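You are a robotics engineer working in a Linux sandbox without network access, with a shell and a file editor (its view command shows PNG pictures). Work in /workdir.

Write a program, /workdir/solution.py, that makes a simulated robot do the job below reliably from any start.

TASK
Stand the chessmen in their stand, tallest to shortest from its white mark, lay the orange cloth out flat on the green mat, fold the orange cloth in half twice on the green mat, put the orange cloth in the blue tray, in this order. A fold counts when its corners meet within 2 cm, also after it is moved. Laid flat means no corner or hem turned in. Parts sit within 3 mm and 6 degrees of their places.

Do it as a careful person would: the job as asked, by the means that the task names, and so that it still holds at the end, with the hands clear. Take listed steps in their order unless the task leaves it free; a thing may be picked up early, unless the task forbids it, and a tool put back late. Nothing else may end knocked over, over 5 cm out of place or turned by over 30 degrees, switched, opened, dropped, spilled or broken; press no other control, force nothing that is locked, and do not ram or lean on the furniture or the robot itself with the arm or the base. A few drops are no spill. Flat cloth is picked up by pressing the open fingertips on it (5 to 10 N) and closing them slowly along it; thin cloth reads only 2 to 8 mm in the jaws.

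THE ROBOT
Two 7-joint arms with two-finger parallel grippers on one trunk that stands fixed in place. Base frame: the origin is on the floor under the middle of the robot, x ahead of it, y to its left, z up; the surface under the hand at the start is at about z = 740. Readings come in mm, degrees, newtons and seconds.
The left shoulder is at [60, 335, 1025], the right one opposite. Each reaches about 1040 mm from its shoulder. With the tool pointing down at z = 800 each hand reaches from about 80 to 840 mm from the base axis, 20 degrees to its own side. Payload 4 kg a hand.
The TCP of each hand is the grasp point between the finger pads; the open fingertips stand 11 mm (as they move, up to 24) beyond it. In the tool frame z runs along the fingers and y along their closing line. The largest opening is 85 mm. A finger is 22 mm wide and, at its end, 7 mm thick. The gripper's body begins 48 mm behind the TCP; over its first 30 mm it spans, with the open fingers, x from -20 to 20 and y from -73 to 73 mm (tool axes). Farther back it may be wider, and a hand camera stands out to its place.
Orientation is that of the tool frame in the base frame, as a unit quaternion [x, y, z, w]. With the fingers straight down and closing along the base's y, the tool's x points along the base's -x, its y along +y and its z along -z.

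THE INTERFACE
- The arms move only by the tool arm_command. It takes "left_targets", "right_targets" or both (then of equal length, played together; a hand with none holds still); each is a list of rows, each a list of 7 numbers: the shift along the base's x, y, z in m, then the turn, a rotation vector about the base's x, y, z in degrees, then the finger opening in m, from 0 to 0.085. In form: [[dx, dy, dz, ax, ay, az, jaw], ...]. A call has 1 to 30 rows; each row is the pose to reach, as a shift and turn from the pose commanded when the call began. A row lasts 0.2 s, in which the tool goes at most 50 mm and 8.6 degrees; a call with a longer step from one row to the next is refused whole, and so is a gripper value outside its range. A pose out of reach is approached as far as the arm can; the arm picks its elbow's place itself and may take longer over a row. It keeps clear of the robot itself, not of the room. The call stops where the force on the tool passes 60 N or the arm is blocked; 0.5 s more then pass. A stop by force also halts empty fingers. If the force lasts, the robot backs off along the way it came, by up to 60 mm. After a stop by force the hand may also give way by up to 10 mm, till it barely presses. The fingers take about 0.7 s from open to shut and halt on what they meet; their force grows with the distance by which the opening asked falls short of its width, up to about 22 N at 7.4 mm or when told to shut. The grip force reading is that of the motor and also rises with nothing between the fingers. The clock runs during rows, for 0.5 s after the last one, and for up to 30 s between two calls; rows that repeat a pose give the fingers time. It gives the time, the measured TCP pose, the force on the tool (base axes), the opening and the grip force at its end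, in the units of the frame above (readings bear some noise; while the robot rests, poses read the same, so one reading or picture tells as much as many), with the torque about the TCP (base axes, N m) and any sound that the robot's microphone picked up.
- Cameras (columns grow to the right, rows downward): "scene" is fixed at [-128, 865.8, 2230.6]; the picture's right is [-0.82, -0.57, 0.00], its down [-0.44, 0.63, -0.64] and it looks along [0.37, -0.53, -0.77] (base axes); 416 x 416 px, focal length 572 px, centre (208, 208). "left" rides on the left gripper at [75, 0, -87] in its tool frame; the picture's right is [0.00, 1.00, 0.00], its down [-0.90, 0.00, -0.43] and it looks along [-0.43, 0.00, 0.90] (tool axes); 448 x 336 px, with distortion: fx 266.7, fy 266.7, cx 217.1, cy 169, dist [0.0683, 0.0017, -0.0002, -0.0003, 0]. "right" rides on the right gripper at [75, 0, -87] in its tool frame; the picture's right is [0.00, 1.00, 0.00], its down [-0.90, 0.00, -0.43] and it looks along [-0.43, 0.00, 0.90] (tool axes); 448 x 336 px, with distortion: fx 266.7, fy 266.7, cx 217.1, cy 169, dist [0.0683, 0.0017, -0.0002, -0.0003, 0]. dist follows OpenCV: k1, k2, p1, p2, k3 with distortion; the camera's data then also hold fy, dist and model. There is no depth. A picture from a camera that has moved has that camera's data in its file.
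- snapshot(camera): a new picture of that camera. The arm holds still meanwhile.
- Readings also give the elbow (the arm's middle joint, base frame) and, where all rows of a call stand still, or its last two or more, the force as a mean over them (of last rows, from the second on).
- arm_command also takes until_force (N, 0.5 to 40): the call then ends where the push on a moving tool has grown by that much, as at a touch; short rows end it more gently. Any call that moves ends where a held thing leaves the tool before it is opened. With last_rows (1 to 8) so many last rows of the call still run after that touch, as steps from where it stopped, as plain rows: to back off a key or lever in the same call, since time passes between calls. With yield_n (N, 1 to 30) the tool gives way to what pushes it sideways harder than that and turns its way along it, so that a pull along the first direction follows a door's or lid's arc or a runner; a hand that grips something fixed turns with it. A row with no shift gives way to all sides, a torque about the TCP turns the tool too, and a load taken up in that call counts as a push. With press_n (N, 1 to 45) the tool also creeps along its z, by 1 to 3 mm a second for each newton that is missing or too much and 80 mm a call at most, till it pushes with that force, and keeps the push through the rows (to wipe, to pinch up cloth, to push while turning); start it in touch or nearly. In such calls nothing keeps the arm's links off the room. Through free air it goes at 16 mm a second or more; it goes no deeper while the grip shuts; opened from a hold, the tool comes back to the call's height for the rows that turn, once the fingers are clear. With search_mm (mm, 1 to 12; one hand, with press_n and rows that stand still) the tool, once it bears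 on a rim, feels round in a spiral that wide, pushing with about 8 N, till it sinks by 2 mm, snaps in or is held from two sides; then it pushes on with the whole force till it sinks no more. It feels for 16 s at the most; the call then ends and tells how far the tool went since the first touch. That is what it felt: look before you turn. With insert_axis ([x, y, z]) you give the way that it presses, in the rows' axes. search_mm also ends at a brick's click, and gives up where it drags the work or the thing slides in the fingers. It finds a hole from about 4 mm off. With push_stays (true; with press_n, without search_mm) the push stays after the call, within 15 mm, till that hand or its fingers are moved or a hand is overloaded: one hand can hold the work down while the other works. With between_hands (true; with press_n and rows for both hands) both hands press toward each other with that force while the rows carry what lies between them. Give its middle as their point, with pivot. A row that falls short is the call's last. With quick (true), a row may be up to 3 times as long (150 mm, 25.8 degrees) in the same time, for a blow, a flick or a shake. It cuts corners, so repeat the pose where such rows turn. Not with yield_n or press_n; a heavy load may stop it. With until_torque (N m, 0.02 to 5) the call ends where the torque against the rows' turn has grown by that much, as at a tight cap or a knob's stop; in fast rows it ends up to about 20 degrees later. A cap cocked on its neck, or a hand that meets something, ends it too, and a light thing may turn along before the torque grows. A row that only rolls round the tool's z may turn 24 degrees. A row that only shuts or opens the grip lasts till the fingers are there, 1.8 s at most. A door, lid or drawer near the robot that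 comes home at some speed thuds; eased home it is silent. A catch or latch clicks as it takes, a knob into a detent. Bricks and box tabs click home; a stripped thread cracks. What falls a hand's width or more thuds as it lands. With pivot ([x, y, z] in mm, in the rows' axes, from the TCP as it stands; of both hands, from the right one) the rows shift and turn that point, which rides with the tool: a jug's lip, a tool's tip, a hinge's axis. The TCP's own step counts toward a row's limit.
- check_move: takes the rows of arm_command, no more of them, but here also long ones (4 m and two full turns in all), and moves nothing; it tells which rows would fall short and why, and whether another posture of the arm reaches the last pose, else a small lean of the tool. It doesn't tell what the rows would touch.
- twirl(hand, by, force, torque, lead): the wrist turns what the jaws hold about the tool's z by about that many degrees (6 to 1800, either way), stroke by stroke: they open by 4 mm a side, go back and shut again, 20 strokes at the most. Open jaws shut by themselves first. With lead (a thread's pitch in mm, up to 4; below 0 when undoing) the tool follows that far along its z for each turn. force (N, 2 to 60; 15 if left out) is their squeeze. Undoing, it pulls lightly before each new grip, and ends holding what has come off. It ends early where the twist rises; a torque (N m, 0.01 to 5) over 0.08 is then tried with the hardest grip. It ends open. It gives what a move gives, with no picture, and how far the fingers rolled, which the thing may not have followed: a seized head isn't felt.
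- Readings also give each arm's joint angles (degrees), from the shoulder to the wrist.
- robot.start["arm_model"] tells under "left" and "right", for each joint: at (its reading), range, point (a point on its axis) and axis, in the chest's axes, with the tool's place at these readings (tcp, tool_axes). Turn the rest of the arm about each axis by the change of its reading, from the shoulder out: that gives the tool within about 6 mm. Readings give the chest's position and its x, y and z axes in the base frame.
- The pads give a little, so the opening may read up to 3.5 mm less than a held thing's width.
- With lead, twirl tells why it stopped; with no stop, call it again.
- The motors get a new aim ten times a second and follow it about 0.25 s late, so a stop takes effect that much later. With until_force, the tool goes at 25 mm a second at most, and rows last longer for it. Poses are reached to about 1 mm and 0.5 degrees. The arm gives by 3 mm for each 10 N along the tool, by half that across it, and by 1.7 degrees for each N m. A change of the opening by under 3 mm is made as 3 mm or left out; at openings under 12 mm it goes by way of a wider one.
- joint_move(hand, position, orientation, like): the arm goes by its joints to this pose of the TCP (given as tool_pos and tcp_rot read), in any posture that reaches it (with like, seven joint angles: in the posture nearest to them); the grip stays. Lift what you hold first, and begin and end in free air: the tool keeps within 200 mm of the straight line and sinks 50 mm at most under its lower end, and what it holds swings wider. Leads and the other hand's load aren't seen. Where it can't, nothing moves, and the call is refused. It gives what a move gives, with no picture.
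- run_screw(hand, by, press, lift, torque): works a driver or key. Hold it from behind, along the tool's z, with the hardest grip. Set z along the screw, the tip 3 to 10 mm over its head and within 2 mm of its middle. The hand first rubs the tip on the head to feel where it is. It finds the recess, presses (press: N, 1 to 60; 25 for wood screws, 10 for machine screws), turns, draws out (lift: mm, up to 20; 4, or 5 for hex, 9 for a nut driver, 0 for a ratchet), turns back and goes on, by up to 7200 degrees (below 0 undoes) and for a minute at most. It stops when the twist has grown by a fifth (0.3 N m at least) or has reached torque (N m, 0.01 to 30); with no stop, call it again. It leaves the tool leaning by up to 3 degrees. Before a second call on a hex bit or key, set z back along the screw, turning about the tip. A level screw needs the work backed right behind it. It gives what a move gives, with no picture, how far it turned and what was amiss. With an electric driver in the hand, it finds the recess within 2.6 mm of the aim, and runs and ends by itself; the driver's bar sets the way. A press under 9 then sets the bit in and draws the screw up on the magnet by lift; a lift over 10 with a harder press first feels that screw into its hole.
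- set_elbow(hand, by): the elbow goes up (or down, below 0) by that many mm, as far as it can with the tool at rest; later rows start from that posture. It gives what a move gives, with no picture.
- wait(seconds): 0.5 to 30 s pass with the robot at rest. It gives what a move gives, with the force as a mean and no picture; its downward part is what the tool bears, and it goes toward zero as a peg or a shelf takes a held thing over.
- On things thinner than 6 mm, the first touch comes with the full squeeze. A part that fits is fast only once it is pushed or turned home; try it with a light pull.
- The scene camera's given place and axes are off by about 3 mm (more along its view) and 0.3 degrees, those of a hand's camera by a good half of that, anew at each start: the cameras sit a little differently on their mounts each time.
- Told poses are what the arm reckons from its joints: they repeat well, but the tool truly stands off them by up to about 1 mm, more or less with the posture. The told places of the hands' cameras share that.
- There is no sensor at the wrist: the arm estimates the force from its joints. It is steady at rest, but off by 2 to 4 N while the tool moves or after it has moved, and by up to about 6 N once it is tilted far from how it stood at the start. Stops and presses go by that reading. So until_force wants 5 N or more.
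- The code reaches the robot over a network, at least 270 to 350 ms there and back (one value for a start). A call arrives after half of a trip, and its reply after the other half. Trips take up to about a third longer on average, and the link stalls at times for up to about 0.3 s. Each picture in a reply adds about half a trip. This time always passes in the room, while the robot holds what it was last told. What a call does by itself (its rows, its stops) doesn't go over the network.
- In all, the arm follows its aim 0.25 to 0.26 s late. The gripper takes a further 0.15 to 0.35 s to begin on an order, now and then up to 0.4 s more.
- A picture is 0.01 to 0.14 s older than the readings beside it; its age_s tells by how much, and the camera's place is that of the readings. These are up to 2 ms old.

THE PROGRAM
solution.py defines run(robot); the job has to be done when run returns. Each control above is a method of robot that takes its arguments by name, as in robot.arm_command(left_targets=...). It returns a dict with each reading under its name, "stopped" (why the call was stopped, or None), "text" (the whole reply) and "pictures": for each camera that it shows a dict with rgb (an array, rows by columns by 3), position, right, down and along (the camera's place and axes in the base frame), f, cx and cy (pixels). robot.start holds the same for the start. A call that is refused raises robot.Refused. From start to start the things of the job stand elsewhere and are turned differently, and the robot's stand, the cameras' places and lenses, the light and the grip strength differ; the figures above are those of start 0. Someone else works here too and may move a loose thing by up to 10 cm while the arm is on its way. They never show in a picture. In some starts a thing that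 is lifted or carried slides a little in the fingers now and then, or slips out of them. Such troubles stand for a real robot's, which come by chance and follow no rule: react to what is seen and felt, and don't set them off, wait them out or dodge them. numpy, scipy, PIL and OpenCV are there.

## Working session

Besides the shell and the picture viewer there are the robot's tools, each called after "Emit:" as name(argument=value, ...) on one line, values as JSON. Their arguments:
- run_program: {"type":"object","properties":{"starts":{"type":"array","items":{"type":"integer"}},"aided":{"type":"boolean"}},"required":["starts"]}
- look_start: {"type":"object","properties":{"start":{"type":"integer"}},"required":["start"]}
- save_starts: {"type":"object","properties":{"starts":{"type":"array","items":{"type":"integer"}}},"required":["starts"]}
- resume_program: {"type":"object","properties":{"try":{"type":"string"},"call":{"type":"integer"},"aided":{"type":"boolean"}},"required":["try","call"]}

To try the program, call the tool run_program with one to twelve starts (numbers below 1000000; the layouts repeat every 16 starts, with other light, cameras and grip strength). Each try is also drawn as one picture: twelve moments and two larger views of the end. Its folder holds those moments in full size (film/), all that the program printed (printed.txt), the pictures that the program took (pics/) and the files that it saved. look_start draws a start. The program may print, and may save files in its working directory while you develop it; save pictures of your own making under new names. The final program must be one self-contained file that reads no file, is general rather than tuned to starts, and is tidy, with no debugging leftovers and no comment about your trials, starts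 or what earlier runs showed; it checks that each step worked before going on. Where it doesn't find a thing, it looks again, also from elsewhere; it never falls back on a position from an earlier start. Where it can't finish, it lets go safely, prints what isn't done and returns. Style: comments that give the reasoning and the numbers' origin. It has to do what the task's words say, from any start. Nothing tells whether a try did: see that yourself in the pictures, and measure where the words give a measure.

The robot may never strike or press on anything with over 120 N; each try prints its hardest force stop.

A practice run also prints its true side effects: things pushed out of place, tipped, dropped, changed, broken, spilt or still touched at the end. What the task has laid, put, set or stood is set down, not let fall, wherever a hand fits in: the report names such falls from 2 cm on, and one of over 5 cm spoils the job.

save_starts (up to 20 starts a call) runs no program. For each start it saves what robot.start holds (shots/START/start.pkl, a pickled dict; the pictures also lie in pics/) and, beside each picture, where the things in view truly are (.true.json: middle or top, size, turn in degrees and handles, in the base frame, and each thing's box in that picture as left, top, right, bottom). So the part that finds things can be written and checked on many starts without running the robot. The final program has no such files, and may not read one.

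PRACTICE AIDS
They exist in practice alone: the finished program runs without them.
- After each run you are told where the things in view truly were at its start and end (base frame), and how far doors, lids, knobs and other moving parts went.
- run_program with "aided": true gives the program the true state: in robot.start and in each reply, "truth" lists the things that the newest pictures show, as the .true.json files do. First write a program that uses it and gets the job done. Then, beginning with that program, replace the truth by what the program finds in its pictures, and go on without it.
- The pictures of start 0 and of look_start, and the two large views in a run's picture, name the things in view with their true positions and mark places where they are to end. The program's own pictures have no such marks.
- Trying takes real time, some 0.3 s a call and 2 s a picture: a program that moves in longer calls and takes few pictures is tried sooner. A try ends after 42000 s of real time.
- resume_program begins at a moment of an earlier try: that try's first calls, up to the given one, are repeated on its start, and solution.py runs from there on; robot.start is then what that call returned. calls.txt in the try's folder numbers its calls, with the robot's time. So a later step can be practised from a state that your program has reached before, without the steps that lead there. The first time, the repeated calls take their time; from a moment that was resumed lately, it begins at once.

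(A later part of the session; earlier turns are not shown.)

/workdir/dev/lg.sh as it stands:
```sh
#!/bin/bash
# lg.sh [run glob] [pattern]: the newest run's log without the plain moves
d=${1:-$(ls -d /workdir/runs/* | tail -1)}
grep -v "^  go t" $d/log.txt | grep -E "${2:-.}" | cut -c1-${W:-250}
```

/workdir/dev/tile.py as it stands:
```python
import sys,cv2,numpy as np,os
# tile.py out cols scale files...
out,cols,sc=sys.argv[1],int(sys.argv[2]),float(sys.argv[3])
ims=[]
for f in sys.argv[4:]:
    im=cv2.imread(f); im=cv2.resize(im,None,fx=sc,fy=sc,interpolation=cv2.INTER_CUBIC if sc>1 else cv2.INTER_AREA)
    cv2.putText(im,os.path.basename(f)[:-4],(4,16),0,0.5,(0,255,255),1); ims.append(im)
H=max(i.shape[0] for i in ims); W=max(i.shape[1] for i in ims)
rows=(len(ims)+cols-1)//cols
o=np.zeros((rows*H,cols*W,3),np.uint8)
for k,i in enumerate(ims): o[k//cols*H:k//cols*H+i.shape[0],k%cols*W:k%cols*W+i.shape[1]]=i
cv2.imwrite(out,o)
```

View /workdir/dev/v.png

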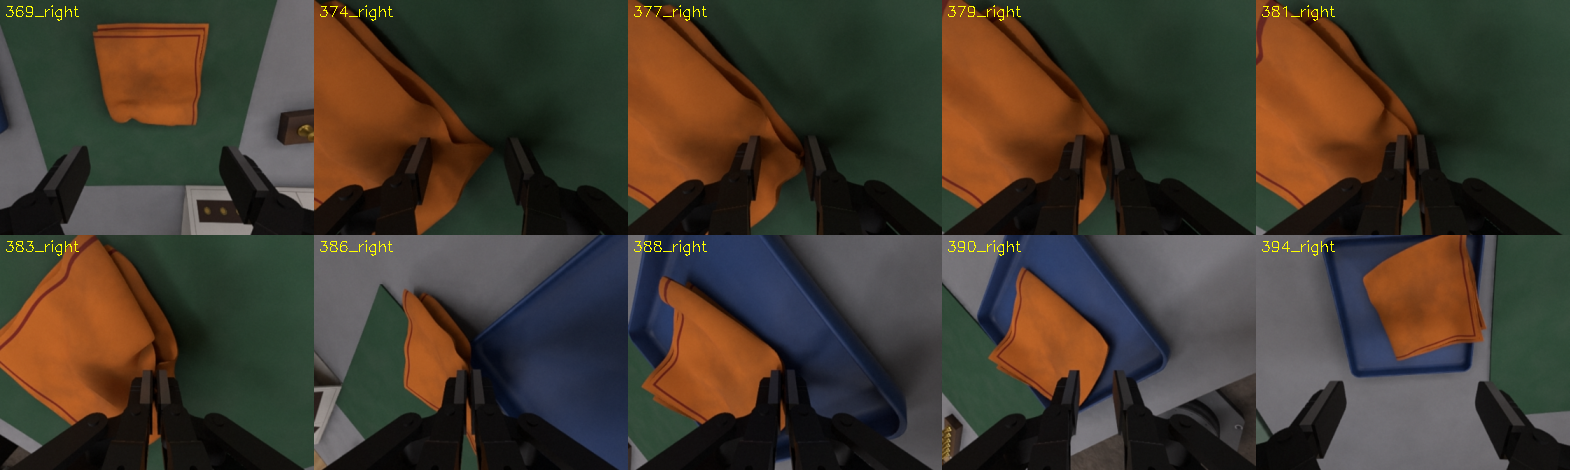

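```bash
cd /workdir && ls dev dev/parts runs | head -150 && wc -l dev/parts/*.py && cat dev/mk.sh dev/e9.sh dev/show.sh
```

```text
dev:
c1.py
c2.py
crop.py
e9.sh
fl.sh
fm.py
fo.sh
k2.py
kin.py
kites.py
last.sh
lg.sh
lib.py
m_left.png
m_right.png
m_scene.png
maps.sh
mk.sh
mont.py
o1.py
o2.py
o3.py
o4.py
o5.py
old_60_b.py
old_85_fold_b.py
old_fold.py
old_sight.py
old_spread_kite.py
old_spread_tri.py
parts
seq.py
show.sh
t1.py
t10.py
t2.py
t3.py
t4.py
t5.py
t6.py
t7.py
t8.py
t9.py
tile.py
truth.py
undef.py
v.png
v2.png
z.py

dev/parts:
10_motion.py
20_camera.py
25_room.py
30_chess_sight.py
40_station.py
50_chess.py
60_cloth_sight.py
70_cloth_moves.py
80_spread.py
85_fold.py
base0.py
dbg.py
dbg2.py
e1.py
e2.py
e3.py
e4.py
e5.py
e6.py
e6a.py
e7.py
e8.py
e9.py
e9lib.py
e9r.py
e9x.py
exp1.py
run.py

runs:
002_start0
003_start0
004_start0
005_start0
006_start0
007_start0
008_start0
009_start0
010_start0
011_start0
012_start0
013_start0
014_start0
015_start0
016_start0
017_start0
018_start0
019_start0
020_start0
021_start0
022_start0
023_start0
024_start0
025_start0
026_start0
027_start16
027_start17
027_start18
027_start19
027_start20
027_start21
027_start22
027_start23
029_start24
029_start25
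029_start26
029_start27
030_start24
030_start25
030_start27
030_start35
030_start37
030_start39
031_start39
031_start44
031_start45
031_start46
031_start47
032_start0
032_start1
032_start14
032_start2
032_start3
032_start6
033_start0
033_start1
033_start14
033_start2
033_start3
033_start6
034_start0
035_start0
035_start1
035_start10
035_start11
035_start13
035_start14
035_start2
   198 dev/parts/10_motion.py
   172 dev/parts/20_camera.py
    75 dev/parts/25_room.py
   280 dev/parts/30_chess_sight.py
    82 dev/parts/40_station.py
   330 dev/parts/50_chess.py
   203 dev/parts/60_cloth_sight.py
   238 dev/parts/70_cloth_moves.py
   191 dev/parts/80_spread.py
   175 dev/parts/85_fold.py
   166 dev/parts/base0.py
    16 dev/parts/dbg.py
    68 dev/parts/dbg2.py
    21 dev/parts/e1.py
    14 dev/parts/e2.py
    28 dev/parts/e3.py
    20 dev/parts/e4.py
     5 dev/parts/e5.py
     4 dev/parts/e6.py
    32 dev/parts/e6a.py
    16 dev/parts/e7.py
    14 dev/parts/e8.py
   194 dev/parts/e9.py
   131 dev/parts/e9lib.py
    63 dev/parts/e9r.py
    51 dev/parts/e9x.py
     8 dev/parts/exp1.py
    26 dev/parts/run.py
  2821 total
#!/bin/bash
cd /workdir/dev/parts; cat [0-9][0-9]_*.py dbg2.py ${1:-run.py} > /workdir/solution.py; python3 -c "import ast;ast.parse(open('/workdir/solution.py').read())"
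cd /workdir; cat dev/parts/e9lib.py dev/parts/e9r.py > dev/parts/e9.py; bash dev/mk.sh e9.py; python3 dev/undef.py; date
#!/bin/bash
# show.sh [first pic] : newest run's log, and pictures
cd /workdir; d=$(ls -d runs/* | tail -1); echo $d
W=${W:-210} dev/lg.sh "" "${2:-^[A-Za-z]|>|lifted|shut|held}" | grep -v "^None" | tail -n +${L:-3}
python3 dev/tile.py dev/v.png ${C:-4} ${S:-0.7} $(ls $d/pics/*.png | tail -n +${1:-6} | head -n -${T:-0}) $(ls $d/map_*scan.jpg | tail -n ${M:-0})
```

```bash
cd /workdir && cat dev/parts/10_motion.py dev/parts/70_cloth_moves.py
```

```text
import math

import cv2
import numpy as np
from scipy import ndimage, optimize
from scipy.spatial.transform import Rotation

HANDS = ("left", "right")
SIDE = {"left": 1, "right": -1}             # sign of y on a hand's own side
OTHER = {"left": "right", "right": "left"}

# ---- The robot, from its description (mm, degrees, newtons)
SHOULDER = {"left": np.array([60.0, 335.0, 1025.0]), "right": np.array([60.0, -335.0, 1025.0])}
UPPER_ARM, FOREARM, WRIST_TO_TCP = 420.0, 315.0, 310.0      # lengths in the arm model
REACH = 726.0                               # shoulder to wrist, a little short of the straight arm
CAMERA_AT = np.array([75.0, 0.0, -87.0])    # a hand's camera in its tool frame
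CAMERA_AXES = np.array([[0.0, 1.0, 0.0], [-0.903, 0.0, -0.43], [-0.43, 0.0, 0.903]]).T    # its right, down, along
DOWN = np.diag([-1.0, 1.0, -1.0])           # fingers down, camera toward the robot: yaw 0
OPEN = 85.0
TABLE = 740.0
WORK_AREA = ((200.0, -640.0), (960.0, 620.0))               # what the hands reach of the table


class GiveUp(Exception):
    """A step can't be finished; the text says what isn't done."""


def unit(v):
    v = np.asarray(v, float)
    return v / max(np.linalg.norm(v), 1e-9)


def norm(v):
    return float(np.linalg.norm(v))


def heading(v):
    return math.degrees(math.atan2(v[1], v[0]))


def toward(degrees):
    return np.array([math.cos(math.radians(degrees)), math.sin(math.radians(degrees))])


def across(v):
    """v turned a quarter to the left."""
    return np.array([-v[1], v[0]])


def wrap(degrees, period=360.0):
    return (degrees + period / 2) % period - period / 2


def tip_length(jaw):
    """How far the fingertips stand beyond the TCP: they swing on an arc from 11 mm (open) to 24."""
    return 24.0 - 60.0 + math.sqrt(60.0 ** 2 - (jaw / 2 - 5.0) ** 2)


class Pose:
    """A hand's place, yaw (not wrapped), lean (the way the wrist leans, in degrees) and opening."""

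    def __init__(self, p, yaw, lean=(0.0, 0.0), jaw=OPEN):
        self.p, self.yaw = np.array(p, float), float(yaw)
        self.lean, self.jaw = np.array(lean, float), float(jaw)

    def but(self, p=None, yaw=None, lean=None, jaw=None, by=(0.0, 0.0, 0.0)):
        return Pose((self.p if p is None else np.array(p, float)) + by, self.yaw if yaw is None else yaw,
                    self.lean if lean is None else lean, self.jaw if jaw is None else jaw)

    @property
    def axes(self):
        tip = Rotation.from_rotvec([-self.lean[1], self.lean[0], 0.0], degrees=True)
        return (tip * Rotation.from_euler("z", self.yaw, degrees=True)).as_matrix() @ DOWN

    @property
    def wrist(self):
        return self.p - self.axes[:, 2] * WRIST_TO_TCP

    @property
    def tips(self):
        """The point between the fingertips, at the height of their lowest edge (a finger is 22 mm wide)."""
        axes = self.axes
        drop = 11.0 * abs(axes[2, 0]) + self.jaw / 2 * abs(axes[2, 1])
        return self.p + axes[:, 2] * tip_length(self.jaw) - [0.0, 0.0, drop]

    def with_tips(self, xy, z):
        return self.but(by=np.array([xy[0], xy[1], z]) - self.tips)


def yaw_range(hand, xy):
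    """The last joint is at its end when the camera points back along the forearm: keep 12 degrees off that.
    The elbow stands outward, which turns the forearm inward by 10 degrees or more."""
    forearm = heading(np.asarray(xy[:2]) - SHOULDER[hand][:2]) - 10.0 * SIDE[hand]
    return (forearm + 12.0, forearm + 320.0) if hand == "left" else (forearm - 320.0, forearm - 12.0)


def yaws_closing_along(hand, xy, line):
    """The one or two yaws within the last joint's range at which the fingers close along that line."""
    low, high = yaw_range(hand, xy)
    first = low + (heading(line) - 90.0 - low) % 180.0
    return [yaw for yaw in (first, first + 180.0) if yaw <= high]


def strain(hand, pose):
    """Above 0 where a pose is out of reach (mm), or bends the wrist too far back (5 to the degree)."""
    arm = pose.wrist - SHOULDER[hand]
    length = norm(arm)
    cosine = (length ** 2 + FOREARM ** 2 - UPPER_ARM ** 2) / (2 * length * FOREARM)
    # The forearm lies below the line to the wrist by up to that angle; by half of it with the elbow outward.
    rise = math.asin(arm[2] / length) - 0.5 * math.acos(np.clip(cosine, -1.0, 1.0))
    forearm = np.append(unit(arm[:2]) * math.cos(rise), math.sin(rise))
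    bend = math.degrees(math.acos(np.clip(forearm @ pose.axes[:, 2], -1.0, 1.0)))
    return max(length - REACH, 5.0 * (bend - 110.0))


def in_reach(hand, pose, level_jaws=False, most=60):
    """The pose, leaned toward the shoulder as far as the reach needs; the fingertips keep their place.
    With level_jaws it leans only about the closing line, so that both fingers still touch a top."""
    way = unit((SHOULDER[hand] - pose.p)[:2])
    if level_jaws:
        side = toward(pose.yaw)
        way = side if side @ way > 0 else -side
    tips, tried = pose.tips, []
    for angle in range(0, most + 1):
        leaned = pose.but(lean=pose.lean + way * angle).with_tips(tips[:2], tips[2])
        if strain(hand, leaned) <= 0:
            return leaned
        tried.append(leaned)
    return min(tried, key=lambda leaned: strain(hand, leaned))


class Arms:
    """Moves the hands along waypoints and keeps the newest readings."""

    def __init__(self, robot):
        self.robot = robot
        self.read = dict(robot.start)
        self.jaw = {hand: OPEN if self.width(hand) > 80 else self.width(hand) for hand in HANDS}

    def note(self, reply):
        self.read.update(reply)
        return reply["stopped"]

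    def width(self, hand):
        return self.read[hand + "_width"]

    def force(self, hand):
        return np.array(self.read[hand + "_wrist_force"])

    def pose(self, hand):
        axes = Rotation.from_quat(self.read[hand + "_tcp_rot"]).as_matrix()
        up = -axes[:, 2]
        lean = unit(up[:2]) * math.degrees(math.acos(np.clip(up[2], -1.0, 1.0)))
        level = Pose((0, 0, 0), 0.0, lean).axes.T @ axes
        yaw = -heading(level[:2, 0])
        # The last joint reads 180 where the camera points back along the forearm: that unwraps the yaw.
        forearm = heading(np.array(self.read[hand + "_tool_pos"]) - self.read[hand + "_elbow"])
        rough = forearm + SIDE[hand] * (180.0 - self.read[hand + "_joint angles"][6])
        return Pose(self.read[hand + "_tool_pos"], rough + wrap(yaw - rough), lean, self.jaw[hand])

    def follow(self, ways, step=45.0, rest=0, **options):
        """Plays {hand: [waypoints]} together, in rows of at most step mm and 8 degrees.
        Gives why it was stopped, or None."""
        poses = {hand: [self.pose(hand)] for hand in ways}
        for goals in zip(*ways.values()):
            pairs = [(poses[hand][-1], goal) for hand, goal in zip(ways, goals)]
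            count = max(math.ceil(max(norm(b.p - a.p) / step, 1e-6,
                                      math.hypot(b.yaw - a.yaw, norm(b.lean - a.lean)) / 7.5)) for a, b in pairs)
            for hand, (a, b) in zip(ways, pairs):
                poses[hand] += [Pose(a.p + (b.p - a.p) * f, a.yaw + (b.yaw - a.yaw) * f,
                                     a.lean + (b.lean - a.lean) * f, b.jaw) for f in np.arange(1, count + 1) / count]
        poses = {hand: way[1:] + way[-1:] * rest for hand, way in poses.items()}
        # 22 rows turn by less than half a turn, so that a row's rotation vector is never ambiguous.
        for first in range(0, len(next(iter(poses.values()))), 22):
            stopped = self.play({hand: [self.pose(hand)] + way[first:first + 22] for hand, way in poses.items()},
                                **options)
            if stopped:
                return stopped
        return None

    def play(self, ways, **options):
        """One call, a row to each pose after the first, which stands for the pose that is commanded now."""
        rows = {hand + "_targets": [
            [*(pose.p - way[0].p) / 1000, *Rotation.from_matrix(pose.axes @ way[0].axes.T).as_rotvec(degrees=True),
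             pose.jaw / 1000] for pose in way[1:]] for hand, way in ways.items()}
        self.jaw.update({hand: way[-1].jaw for hand, way in ways.items()})
        return self.note(self.robot.arm_command(**rows, **options))

    def move(self, hand, *way, **options):
        return self.follow({hand: list(way)}, **options)

    def shift(self, steps, **options):
        """Plain rows {hand: [(dx, dy, dz, opening)]} in mm from the commanded pose, which keeps a push up."""
        rows = {hand + "_targets": [[x / 1000, y / 1000, z / 1000, 0.0, 0.0, 0.0, jaw / 1000] for x, y, z, jaw in way]
                for hand, way in steps.items()}
        for hand, way in steps.items():
            self.jaw[hand] = way[-1][3]
        return self.note(self.robot.arm_command(**rows, **options))


# ---- Handling the cloth

TRAY_SIZE, TRAY_RIM = 200.0, TABLE + 25.0


def hand_points(pose):
    """Points on a hand's gripper, wrist and camera, for the other hand to keep clear of."""
    half, tip = pose.jaw / 2, tip_length(pose.jaw)
    rings = [(11, half + 8, tip), (20, half + 45, tip - 60), (38, 73, tip - 100), (50, 50, tip - 130), (50, 50, tip - 220)]
    points = [(x * u, y * v, z) for x, y, z in rings for u in (-1, 0, 1) for v in (-1, 0, 1)]
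    points += [(x, y, z) for x in (60, 100) for y in (-35, 0, 35) for z in (-70, -130)]
    return pose.p + np.array(points) @ pose.axes.T


class ClothWork:
    """The looks and moves that the three cloth steps share."""
    PINCH_JAW = 50.0
    SWEEP_JAW, SWEEP_GAIN = 45.0, 0.6
    ANY_WAY = {turn: abs(turn) / 90.0 for turn in range(-165, 181, 15)}
    HOVER = 95.0                            # fingertips over the mat: clear of a heap and of the chessmen

    def __init__(self, station, fixed):
        self.at, self.fixed = station, fixed            # fixed: points of the stand, the chessmen and the leaflet
        self.tray, self.farthest = None, 0.0            # farthest: the largest x at which cloth has lain

    # -- Looking

    def scan(self, hand, low, high):
        """Maps that part of the table in strips, each seen from near enough for the stripe to show."""
        low, high, pictures = np.array(low), np.array(high), []
        counts = np.ceil((high - low) / (155.0, 430.0))
        xs, ys = [a + (b - a) * (np.arange(count) + 0.5) / count for a, b, count in zip(low, high, counts)]
        now = self.at.pose(hand)
        if now.tips[2] < MAT_TOP + self.HOVER:
            self.go({hand: [in_reach(hand, now.with_tips(now.tips[:2], MAT_TOP + self.HOVER))]})
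        for x in sorted(xs, key=lambda x: x * np.sign(xs.mean() - now.p[0])):
            for y in ys:
                pose = Pose((x + 10.0, y, MAT_TOP + 200.0), np.clip(0.0, *yaw_range(hand, (x, y))))
                while strain(hand, pose) > 0 and pose.p[0] > x - 90.0:       # the view reaches on between the fingers
                    pose = pose.but(by=(-10.0, 0.0, 0.0))
                self.go({hand: [in_reach(hand, pose)]}, rest=1)
                pictures.append(self.at.look(hand))
        cloth = ClothMap(pictures, low - 40.0, high + 40.0)
        MAP(self, cloth, "scan", pictures)
        if cloth.openness < 0.05:
            raise LookAgain("the cloth isn't there")
        self.farthest = max(self.farthest, cloth.points[:, 0].max())
        return cloth

    def find_cloth(self, turn):
        """Finds the cloth and the tray in wide views, and maps the cloth from close by."""
        self.at.go_home("left")
        pictures = self.at.survey("right", turn)
        self.tray = find_flat(pictures, blue, TRAY_RIM - 5.0, TRAY_SIZE) or self.tray
        grid = Grid(*WORK_AREA, 6.0)
        found = grid.xy[largest(grid.mean(pictures, orange, MAT_TOP + 10.0) > 0.4)]
        if len(found) * grid.step ** 2 < 0.1 * CLOTH_SIDE ** 2:
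            raise LookAgain("the cloth isn't in view")
        return self.scan("right", found.min(axis=0) - 15.0, found.max(axis=0) + 15.0)

    def scan_mat(self):
        """Maps the mat. The hand on its side reaches farthest over it."""
        middle = self.at.mat.middle
        hand = "left" if middle[1] > 0 else "right"
        self.at.go_home(OTHER[hand])
        cloth = self.scan(hand, middle - 205.0, middle + 205.0)
        if cloth.cut_off:
            raise LookAgain("the cloth isn't all on the mat")
        return cloth

    # -- Moving

    def go(self, ways, **options):
        stopped = self.at.follow(ways, **options)
        STATE(self, "go", *ways)
        if stopped:
            raise LookAgain(stopped)

    def carry(self, ways, **options):
        """Moves hands that hold the cloth. So light a thing can leave the fingers without a stop."""
        self.go(ways, **options)
        if not all(self.holds(hand) for hand in ways):
            raise LookAgain("the cloth isn't in the fingers")

    def obstacles(self, other):
        points = [self.fixed, hand_points(other)]
        if self.tray is not None:
            rim = np.linspace(-0.5, 0.5, 15) * TRAY_SIZE
            points.append(self.tray.out([point for a in rim for b in rim[[0, -1]]
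                                         for point in ((a, b, TRAY_RIM), (b, a, TRAY_RIM))]))
        # Beyond the cloth and the mat, the room isn't known to be free.
        limit = max(self.farthest, self.at.mat.middle[0] + MAT_SIZE) + 5.0
        points.append(np.moveaxis(np.mgrid[limit:limit + 1, -700:700:30, TABLE:TABLE + 200:30], 0, -1).reshape(-1, 3))
        return np.concatenate(points)

    def is_free(self, xy):
        """Whether the table is known to be bare around that place."""
        points = self.obstacles(self.at.home("left"))
        return self.at.mat.within(xy)[0] > -MAT_SIZE / 2 - 20.0 and np.linalg.norm(points[:, :2] - xy, axis=1).min() > 35.0

    def plan_touch(self, hand, xy, camera_way, jaw, turns, other=None, lean=(0.0, 0.0)):
        """A pose with both fingertips on that place, the camera about that way, and how awkward it is.
        turns: {degrees by which the hand may be turned from that: what that costs}."""
        low, high = yaw_range(hand, xy)
        obstacles, plans = self.obstacles(other or self.at.pose(OTHER[hand])), [(None, math.inf)]
        obstacles = obstacles[np.linalg.norm(obstacles[:, :2] - xy, axis=1) < 260.0]
        for turn, cost in turns.items():
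            yaw = low + (heading(camera_way) - 180.0 + turn - low) % 360.0
            if yaw <= high and cost < min(cost for _, cost in plans):
                pose = Pose((0, 0, 0), yaw, lean, jaw).with_tips(xy, self.at.ground(xy))
                pose = in_reach(hand, pose, True, 35)
                tight = 10.0 - min(clearance(pose, obstacles), clearance(pose.but(by=UP * 60.0), obstacles))
                plans.append((pose, cost + norm(pose.lean) / 10.0 + max(strain(hand, pose), 0.0) + max(tight, 0.0)))
        return min(plans, key=lambda plan: plan[1])

    def plan_hem_hold(self, hand, place, inward, camera_way, lean, other):
        """As plan_touch, for a ridge along the hem: one finger stands 10 mm outside it, the other 40 mm inside."""
        along = across(inward) * np.sign(across(inward) @ camera_way)
        pose, cost = self.plan_touch(hand, place + inward * 15.0, along, self.PINCH_JAW, {0: 0.0}, other, -along * lean)
        outer, inner = self.at.ground(place + np.outer((-14.0, 44.0), inward))
        return pose, cost + (1.0 if outer < inner else 6.0 if outer > inner else 0.0)     # the mat's edge is a step

    def hover(self, poses):
        ways = {}
        for hand, pose in poses.items():
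            now = self.at.pose(hand)
            ways[hand] = [in_reach(hand, now.with_tips(now.tips[:2], max(now.tips[2], MAT_TOP + self.HOVER))),
                          in_reach(hand, pose.with_tips(pose.tips[:2], MAT_TOP + self.HOVER))]
        self.go(ways, rest=1)

    def press(self, poses, force):
        """Sets the fingertips on the cloth."""
        self.go({hand: [pose.but(by=UP * 2.5)] for hand, pose in poses.items()}, step=18.0)
        self.at.shift({hand: [(0, 0, 0, pose.jaw)] * 3 for hand, pose in poses.items()}, press_n=force)
        STATE(self, "press", *poses)

    def pinch(self, poses, inward=None):
        """Shuts the pressed fingers step by step, which gathers a ridge of the top layer, and lifts that a little.
        The last step is long, as the jaws reopen for one under 12 mm. Quite flat cloth may not buckle the first time,
        and a single layer (1 mm) in the jaws is a mere tip, which won't bear the cloth.
        With inward, the hands go that way meanwhile, so that the inner fingers don't draw the cloth out of place."""
        for _ in range(3):
            self.press(poses, 7.0)
            if inward is None:
                self.at.shift({hand: [(0, 0, 0, jaw) for jaw in (40.0, 28.0, 14.0, 0.0, 0.0, 0.0)] for hand in poses},
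                              press_n=7.0)
            else:
                first, jaws = self.SWEEP_JAW, [*np.arange(self.SWEEP_JAW - 3.0, 11.0, -3.0), *[0.0] * 5]
                self.at.shift({hand: [(*inward * (first - jaw) * self.SWEEP_GAIN, tip_length(jaw) - tip_length(first), jaw)
                                      for jaw in jaws] for hand in poses})
            STATE(self, "pinch", *poses)
            ahead = np.zeros(2) if inward is None else inward * 0.6
            self.at.shift({hand: [(*ahead * z, z, 0.0) for z in (3.0, 3.0, 8.0, 16.0, 28.0)] for hand in poses})
            STATE(self, "lifted", *poses)
            poses = {hand: pose for hand, pose in poses.items() if self.at.width(hand) < 1.4}
            if not poses:
                return
            LOG("MISSED", list(poses))
            self.go({hand: [pose.but(by=UP * 30.0)] for hand, pose in poses.items()}, rest=3)
        raise LookAgain("the fingers took no cloth")

    def holds(self, hand):
        return self.at.jaw[hand] == 0.0 and self.at.width(hand) > 1.0

    def rise(self, *hands):
        poses = {hand: self.at.pose(hand) for hand in hands}
        self.go({hand: [in_reach(hand, pose.with_tips(pose.tips[:2], max(pose.tips[2], MAT_TOP + self.HOVER)))]
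                 for hand, pose in poses.items()})

    def slide(self, hand, place, shift=np.zeros(2)):
        """Presses the top layer down there and draws it along: the pads grip it better than what lies under it.
        The hand turns as little as there is room for."""
        pose, cost = self.plan_touch(hand, place, toward(self.at.pose(hand).yaw + 180.0), 14.0, self.ANY_WAY)
        LOG("slide", hand, place, shift, cost)
        if cost > 15.0:
            raise LookAgain("there is no room for the hand")
        self.hover({hand: pose})
        self.press({hand: pose}, 4.0)
        count = max(math.ceil(norm(shift) / 5.0), 1)
        self.at.shift({hand: [(*shift * min(row / count, 1.0), 0.0, 14.0) for row in range(1, count + 3)]}, press_n=4.0)
        STATE(self, "drawn", hand)
        self.rise(hand)

    def let_go(self, way, on=45.0):
        """Opens the hands while they go on that way: the ridges fall forward and unfold, clear of the rear fingers."""
        hands = [hand for hand in HANDS if self.at.jaw[hand] == 0.0]
        self.at.shift({hand: [(*way * 20.0, 0.0, 45.0)] * 2 + [(*way * on, z, 45.0) for z in (10.0, 30.0, 60.0, 90.0)]
                       for hand in hands})
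        STATE(self, "let go", *hands)

    def carrying(self, hand, xy, height, yaw, lean=(0.0, 0.0)):
        """The shut hand with its fingertips so high over the mat."""
        pose = Pose((0, 0, 0), np.clip(yaw, *yaw_range(hand, xy)), lean, 0.0)
        return in_reach(hand, pose.with_tips(xy, MAT_TOP + height))

    def put_down(self):
        """Lays on the mat what a hand still holds, and lets go."""
        for hand in HANDS:
            if self.holds(hand):
                now, xy = self.at.pose(hand), self.at.mat.out((60.0, 60.0 * SIDE[hand]))
                if now.tips[2] > MAT_TOP + 50.0:
                    self.at.move(hand, self.carrying(hand, xy, 30.0, now.yaw))
            self.at.shift({hand: [(0, 0, 0, self.PINCH_JAW)] * 3})
            self.at.go_home(hand)


class Curtain:
    """The cloth between both hands. turn is the way from the right hand to the left one; both lean outward."""

    def __init__(self, work, lean):
        self.work, self.at, self.lean = work, work.at, lean
        self.middle, self.span, self.turn = self.measure()
        # The ridges in the fingers are to run along the line between the hands.
        self.twists = {hand: 180.0 * round((self.at.pose(hand).yaw - self.turn) / 180.0) for hand in HANDS}

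    def measure(self):
        left, right = (self.at.pose(hand).tips[:2] for hand in HANDS)
        return (left + right) / 2, norm(left - right), 90.0 + wrap(heading(left - right) - 90.0)

    def ways(self, stations):
        """stations: (middle, height of the fingertips, turn)"""
        return {hand: [self.work.carrying(hand, middle + SIDE[hand] * toward(turn) * self.span / 2, height,
                                          turn + self.twists[hand], SIDE[hand] * toward(turn) * self.lean)
                       for middle, height, turn in stations] for hand in HANDS}

    def carry(self, stations, **options):
        self.work.carry(self.ways(stations), **options)

    def hang(self, middle, turn, widest):
        """Lifts the cloth clear of the mat before it goes far, and moves the hands apart till it is taut."""
        self.carry([(self.middle + (middle - self.middle) * part, height, self.turn + (turn - self.turn) * part)
                    for part, height in ((0.0, 90.0), (0.15, 200.0), (0.6, CLOTH_SIDE), (1.0, CLOTH_SIDE))], rest=2)
        self.span = max(widest, self.span + 4.0)
        taut = self.at.follow(self.ways([(middle, CLOTH_SIDE, turn)]), step=2.5, until_force=6.0)
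        STATE(self.work, "taut", *HANDS)
        self.span = self.measure()[1] - (3.0 if taut else 0.0)
```

```bash
cd /workdir && cat dev/parts/e9lib.py dev/parts/e9r.py
```

```text
def lay_along(w,hands,way,drop,ends,yaws,leans):
    """ends: where the fingertips end. drop: hanging length."""
    ways={h:[in_reach(h,Pose((0,0,0),yaws[h],leans[h],0.0).with_tips(ends[h]-way*back,MAT_TOP+z)) for back,z in
             ((drop+85,drop+10),(drop+10,drop-10),(drop-40,drop-40),(45,45),(20,14),(0,7))] for h in hands}
    up={h:[in_reach(h,w.at.pose(h).with_tips(w.at.pose(h).tips[:2],MAT_TOP+drop+20))] for h in hands}
    w.carry(up,step=25.0,rest=1); TT(w,'UP')
    w.carry({h:ways[h][:1] for h in hands},step=20.0,rest=3)
    w.carry({h:ways[h][1:] for h in hands},step=20.0,rest=1)
    w.at.shift({h:[(0,0,0,30.0)]*3+[(*way*-5,z,30.0) for z in (10,30,60,90)] for h in hands}); TT(w,'LET GO')
def fold1(w,flat,off=0.0):
    at=w.at; t=flat.tips
    way=unit(t[0]+t[3]-t[1]-t[2]); side=across(way)
    holds={'left':(t[0]+t[1])/2-side*22-way*off/2,'right':(t[2]+t[3])/2+side*22-way*off/2}
    poses={h:w.plan_touch(h,holds[h],side*SIDE[h],50.0,{0:0.0},at.home(OTHER[h]))[0] for h in HANDS}
    w.hover(poses); w.pinch(poses)
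    span=norm(holds['left']-holds['right'])
    ends={h:at.mat.out((15.0,SIDE[h]*span/2-7)) for h in HANDS}
    lay_along(w,HANDS,toward(0),130.0,ends,{h:90.0*round(poses[h].yaw/90) for h in HANDS},{h:(0,0) for h in HANDS})
    return Frame(at.mat.out((-40.0,-7.0)),0.0)
def scoop(w,poses,inward,tilt,jaw0,gain=0.5,force=10.0):
    """outer finger on the mat"""
    at=w.at
    w.press(poses,force)
    jaws=[*np.arange(jaw0-3.0,11.0,-3.0),*[0.0]*6]
    s=math.sin(math.radians(tilt))
    def rise(j): return tip_length(j)-tip_length(jaw0)+s*(jaw0-j)/2
    at.shift({h:[(*inward*(jaw0-j)*gain,rise(j),j) for j in jaws] for h in poses})
    STATE(w,'pinch',*poses)
    at.shift({h:[(*inward*0.3*z,z,0.0) for z in (2.0,2.0,2.0,3.0,3.0,8.0,16.0,28.0)] for h in poses})
    STATE(w,'lifted',*poses)
def fold2(w,half,gather=39.0,tilt=3.2,jaw0=46.0,unfolds=37.0):
    at=w.at; u=toward(half.frame.turn); way=across(u)
    stack=half.corner(-1,1).tip
    holds={'left':half.corner(-1,-1).tip+u*14,'right':half.corner(1,-1).tip-u*14}
    goals={'left':stack+u*14,'right':half.corner(1,1).tip-u*14}
    poses={}
    for h,cam,lean in zip(HANDS,(-u,u),(0.0,10.0)):
        poses[h],cost=w.plan_touch(h,holds[h]+way*(gather-jaw0/2),cam,jaw0,{0:0.0},poses.get('left') or at.home('right'),cam*lean-way*tilt)
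        LOG(h,holds[h],cost,poses[h].lean)
    at.go_home(*HANDS)
    w.go({h:[in_reach(h,p.but(by=(0.0,150.0*SIDE[h],170.0)))] for h,p in poses.items()})
    w.hover(poses); scoop(w,poses,way,tilt,jaw0); TT(w,'PINCHED2','left'); at.shoot('right')
    ways={}
    for h,pose in poses.items():
        start,end=at.pose(h).tips[:2],goals[h]-way*unfolds
        top=norm(goals[h]-holds[h])/2-gather
        ways[h]=[in_reach(h,pose.but(jaw=0.0,lean=(pose.lean[0],8.0*SIDE[h])).with_tips(start+(end-start)*part,MAT_TOP+5+z)) for part,z in ((0.3,top),(0.6,top),(0.93,25.0),(1.0,6.0))]
    w.carry(ways,step=25.0,rest=1); TT(w,'OVER2')
    w.let_go(way); TT(w,'LET GO2')
    w.go({h:[in_reach(h,at.pose(h).but(by=(0.0,120.0*SIDE[h],80.0)))] for h in HANDS})
    return Frame(half.frame.out((0,74)),half.frame.turn)
def fold2m(w,f,half,push=18.0,lean=25.0,edge_in=4.0,crease_in=6.0,jaw=50.0):
    at=w.at; u=toward(half.frame.turn); v=across(u)
    def holds(half):
        c=lambda x,y:half.corner(x,y).tip
        rel=half.frame.within(half.cloth.points); mid=rel[(abs(rel[:,1])<36)&(abs(rel[:,1])>22)]
        y=[half.frame.within((c(x,1)+c(x,-1))/2)[1] for x in (-1,1)]
        return half.frame.out((np.percentile(mid[:,0],0.3),y[0])),half.frame.out((np.percentile(mid[:,0],99.7),y[1]))
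    hem,crease=holds(half)
    at.go_home('right')
    pose,cost=w.plan_touch('left',hem+u*16,-u,jaw,{0:0.0})
    w.hover({'left':pose}); w.press({'left':pose},4.0)
    at.shift({'left':[(*u*push*min(k/4,1),0,jaw) for k in range(1,7)]},press_n=4.0); TT(w,'SLID','left')
    w.rise('left'); TT(w,'RISEN','left')
    close=ClothMap([at.look('left')],hem-(50,100),hem+(70,100)); MAP(w,close,'close')
    rel=half.frame.within(close.points)-half.frame.within(hem); mid=rel[(abs(rel[:,1])<36)&(abs(rel[:,1])>22)]
    moved=np.percentile(mid[:,0],0.3); LOG('lower moved',moved); hem=hem+u*moved
    poses={}
    for h,xy,cam,l in zip(HANDS,(hem+u*(edge_in+11*math.cos(math.radians(lean))),crease-u*crease_in),(-u,u),(lean,0.0)):
        poses[h],cost=w.plan_touch(h,xy,cam,jaw,{0:0.0},poses.get('left') or at.home('right'),cam*l)
        LOG(h,xy,cost,poses[h].lean)
    w.hover({'left':poses['left']})
    w.go({'right':[in_reach('right',poses['right'].but(by=(0.0,-150.0,170.0)))]})
    w.hover(poses); w.pinch(poses); TT(w,'PINCHED2','left'); at.shoot('right')
    ends={h:poses[h].tips[:2]-v*(half.frame.within(poses[h].tips[:2])[1]+40) for h in HANDS}
    lay_along(w,HANDS,-v,130.0,ends,{h:poses[h].yaw for h in HANDS},{h:poses[h].lean for h in HANDS})
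    w.go({h:[in_reach(h,at.pose(h).but(by=(0.0,120.0*SIDE[h],80.0)))] for h in HANDS})
    return Frame(half.frame.middle,half.frame.turn)
def tilted(pose,inward,jaw,step,inner):
    """inner: xy of the inner pad's edge"""
    tilt=min(math.degrees(math.asin(step/(jaw+7.0))),6.0)
    side=pose.lean-inward*(pose.lean@inward)
    p=pose.but(lean=side-inward*tilt,jaw=jaw)
    ax=p.axes; y=ax[:,1]*np.sign(ax[:2,1]@inward)
    edge=p.p+ax[:,2]*tip_length(jaw)+y*jaw/2-[0,0,11*abs(ax[2,0])]
    return p.but(by=np.array(inner)-edge)
def sweep(w,poses,inward,inners,steps,jaw0=44.0,force=10.0,stages=((40,36,32,28),(24,20,16,12))):
    at=w.at
    start={h:tilted(poses[h],inward,jaw0,steps[h],(*inners[h],MAT_TOP+3.5)) for h in poses}
    w.hover(start)
    w.go({h:[p.but(by=UP*12)] for h,p in start.items()},step=18.0,rest=2)
    w.go({h:[p.but(by=UP*1.0)] for h,p in start.items()},step=18.0,rest=1)
    at.shift({h:[(0,0,0,jaw0)]*4 for h in poses},press_n=force)
    def rep(tag):
        for h in poses:
            p=at.pose(h); j=at.width(h); ax=p.axes; y=ax[:,1]*np.sign(ax[:2,1]@inward); t=p.p+ax[:,2]*tip_length(j)-[0,0,11*abs(ax[2,0])+MAT_TOP]
            LOG(tag,h,'w',j,'lean',p.lean,'inner',t+y*j/2,'outer',t-y*j/2,'F',at.force(h),'T',at.read[h+'_wrist_torque']); at.shoot(h)
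    rep('PRESSED')
    now=jaw0
    for jaws in stages:
        ways={}
        for h in poses:
            way=[tilted(poses[h],inward,now,steps[h],(0,0,0))]
            for j in jaws:
                way+=[way[-1].but(jaw=j),tilted(poses[h],inward,j,steps[h],(0,0,0))]
            ways[h]=way
        LOG(at.play(ways,press_n=force)); now=jaws[-1]; rep('STAGE')
    at.shift({h:[(0,0,0,0.0)]*3 for h in poses},press_n=force); rep('SHUT')
    at.shift({h:[(*inward*0.6*z,z,0.0) for z in (3.0,3.0,8.0,16.0,28.0)] for h in poses})
    STATE(w,'lifted',*poses)
def fold2s(w,half,gather=38.0,unfolds=37.0):
    at=w.at; u=toward(half.frame.turn); way=across(u)
    stack=half.corner(-1,1).tip
    holds={'left':half.corner(-1,-1).tip+u*14,'right':half.corner(1,-1).tip-u*14}
    goals={'left':stack+u*14,'right':half.corner(1,1).tip-u*14}
    poses={}
    for h,cam,lean in zip(HANDS,(-u,u),(0.0,10.0)):
        poses[h],cost=w.plan_touch(h,holds[h]+way*(gather-22),cam,44.0,{0:0.0},poses.get('left') or at.home('right'),cam*lean)
        LOG(h,holds[h],cost,poses[h].lean)
    at.go_home(*HANDS)
    w.go({h:[in_reach(h,p.but(by=(0.0,150.0*SIDE[h],170.0)))] for h,p in poses.items()})
    sweep(w,poses,way,{h:holds[h]+way*gather for h in HANDS},{'left':1.8,'right':1.5}); TT(w,'PINCHED2','left'); at.shoot('right')
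    ways={}
    for h,pose in poses.items():
        start,end=at.pose(h).tips[:2],goals[h]-way*unfolds
        top=norm(goals[h]-holds[h])/2-gather
        ways[h]=[in_reach(h,pose.but(jaw=0.0,lean=(pose.lean[0],8.0*SIDE[h])).with_tips(start+(end-start)*part,MAT_TOP+5+z)) for part,z in ((0.3,top),(0.6,top),(0.93,25.0),(1.0,6.0))]
    w.carry(ways,step=25.0,rest=1); TT(w,'OVER2')
    w.let_go(way); TT(w,'LET GO2')
    w.go({h:[in_reach(h,at.pose(h).but(by=(0.0,120.0*SIDE[h],80.0)))] for h in HANDS})
    return Frame(half.frame.out((0,74)),half.frame.turn)
def zoom(w,hand,centre,tag,half=(40,70)):
    pic=w.at.look(hand); g=Grid(np.array(centre)-half,np.array(centre)+half,0.25)
    rgb,=pic.sample(g.at(MAT_TOP+1.5),pic.rgb)
    a=np.clip(255*(rgb/200.)**0.7,0,255).astype(np.uint8)[::-1,::-1].copy()
    for k in range(-40,41,10): cv2.line(a,(0,int((half[0]-k)*4)),(12 if k else 30,int((half[0]-k)*4)),(255,255,255),1)
    cv2.putText(a,tag,(40,16),0,0.5,(255,255,0),1)
    NMAP[0]+=1; cv2.imwrite('map_%03d_z.jpg'%NMAP[0],a[...,::-1]); return pic
def retreat(w,crease,u,v,by=24.0):
    at=w.at
    R,cost=w.plan_touch('right',crease-u*36.0,v,50.0,{0:0.0},at.home('left'))
    w.hover({'right':R}); w.press({'right':R},8.0)
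    rows=[]
    for k,j in enumerate(np.arange(46,49-by,-4)): rows+=[(*u*2*k,0,j),(*u*2*(k+1),0,j)]
    at.shift({'right':rows},press_n=8.0); STATE(w,'held','right')
    now=at.pose('right')
    at.shift({'right':[(0,0,5,j)]*2+[(0,0,5,50.0)]*2+[(0,0,30,50.0),(0,0,60,50.0)]}); STATE(w,'off','right')
def lay2(w,way,ends,poses,tip=45.0):
    at=w.at
    def pose(h,back,z,l): return in_reach(h,poses[h].but(lean=poses[h].lean+way*l,jaw=0.0).with_tips(ends[h]-way*back,MAT_TOP+z))
    w.carry({h:[in_reach(h,at.pose(h).with_tips(at.pose(h).tips[:2],MAT_TOP+150))] for h in HANDS},step=25.0,rest=1); TT(w,'UP','right')
    w.carry({h:[pose(h,200,138,0)] for h in HANDS},step=20.0,rest=3)
    w.carry({h:[pose(h,*a) for a in ((150,120,5),(100,90,20),(60,52,35),(30,26,tip),(0,12,tip))] for h in HANDS},step=20.0,rest=1); TT(w,'DOWN','right')
    ax={h:-at.pose(h).axes[:,2] for h in HANDS}
    at.shift({h:[(0,0,0,20.0)]*3+[(*ax[h]*d,20.0) for d in (10,25,40,70)] for h in HANDS}); TT(w,'LET GO','right')
def foldx(w,half,overlap=6.5,jaw=44.0):
    at=w.at; u=toward(half.frame.turn); v=across(u)
    c=lambda x,y:half.corner(x,y).tip
    hem,crease=(c(-1,1)+c(-1,-1))/2,(c(1,1)+c(1,-1))/2
    retreat(w,crease,u,v); TT(w,'BACK','right')
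    w.go({'right':[Pose((*(crease+(30,-170)),930),-180.0,jaw=50.0)]})
    L,cost=w.plan_touch('left',hem+u*(overlap-11),-u,jaw,{0:0.0})
    w.hover({'left':L}); w.go({'left':[L.but(by=(-15,0,30))]},rest=1); pic=zoom(w,'left',hem,'retreated')
    close=ClothMap([pic],hem-(50,100),hem+(70,100))
    rel=half.frame.within(close.points)-half.frame.within(hem); mid=rel[(abs(rel[:,1])<jaw/2+8)&(abs(rel[:,1])>jaw/2-6)]
    moved=np.percentile(mid[:,0],0.3); LOG('lower moved',moved); hem=hem+u*(moved-3.0)
    L,cost=w.plan_touch('left',hem+u*(overlap-11),-u,jaw,{0:0.0})
    w.go({'left':[L.but(by=UP*20)]},rest=1); w.press({'left':L},7.0); TT(w,'PRESSED','left')
    at.shift({'left':[(0,0,0,j) for j in (36.0,26.0,14.0,0.0,0.0,0.0)]},press_n=7.0); STATE(w,'shut','left')
    at.shift({'left':[(0,0,z,0.0) for z in (3.0,3.0,6.0,6.0)]}); TT(w,'PINCHED H','left')
    now=at.pose('left'); L=now.but(lean=-u*18).with_tips(now.tips[:2],MAT_TOP+5); w.go({'left':[L]})
    R,cost=w.plan_touch('right',crease-u*12,u,50.0,{0:0.0})
    w.hover({'right':R}); w.pinch({'right':R}); TT(w,'PINCHED C','right')
    poses={'left':L,'right':R}
    ends={h:poses[h].tips[:2]-v*(half.frame.within(poses[h].tips[:2])[1]+20) for h in HANDS}
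    lay2(w,-v,ends,poses)
    w.go({h:[in_reach(h,at.pose(h).but(lean=poses[h].lean,by=(0.0,120.0*SIDE[h],120.0)))] for h in HANDS})
    return Frame(half.frame.out((0,30)),half.frame.turn)
def pack2(w,f,packet,gather=40.0,tip=30.0):
    at=w.at; tray=w.tray; C=packet.corner(1,-1); d=C.inward
    pose,cost=w.plan_touch('right',C.tip+d*(gather-25),-across(d),50.0,{0:0.0}); LOG('C',C.tip,cost,pose.yaw)
    sweep(w,{'right':pose},d,{'right':C.tip+d*gather},{'right':3.5},jaw0=50.0,stages=((46,42,38,34,30),(26,22,18,14))); TT(w,'PINCHED3','right')
    now=at.pose('right'); h0=heading(-d); h1=tray.turn-135.0
    end=tray.middle+toward(h1)*(104-gather); mid=end-toward(h1)*250
    def st(xy,z,h,l): return w.carrying('right',xy,z,pose.yaw+h-h0,toward(h)*l)
    w.carry({'right':[st(now.tips[:2]-d*20,60,h0,tip),st(mid-toward(h1)*30+toward(h1+90)*-30,70,h0-20,tip),st(mid,70,h1+20,tip),st(mid+toward(h1)*80,60,h1,tip)]},step=20.0); TT(w,'OVER3','right')
    w.carry({'right':[st(end-toward(h1)*b,z,h1,tip) for b,z in ((80,50),(30,34),(0,14))]},step=15.0,rest=1); TT(w,'DOWN3','right')
    ax=-at.pose('right').axes[:,2]
    at.shift({'right':[(0,0,0,24.0)]*3+[(*ax*d,24.0) for d in (10,25,40,70)]}); TT(w,'LET GO3','right')
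    p=f.look_at(tray); LOG('IN TRAY',tray.within(p.cloth.points).min(axis=0),tray.within(p.cloth.points).max(axis=0))
def run(robot):
    at,w=setup(robot); f=Folding(w)
    half=f.look_at(Frame(at.mat.out((-40.0,-7.0)),0.0))
    pack2(w,f,f.look_at(foldx(w,half)))
```

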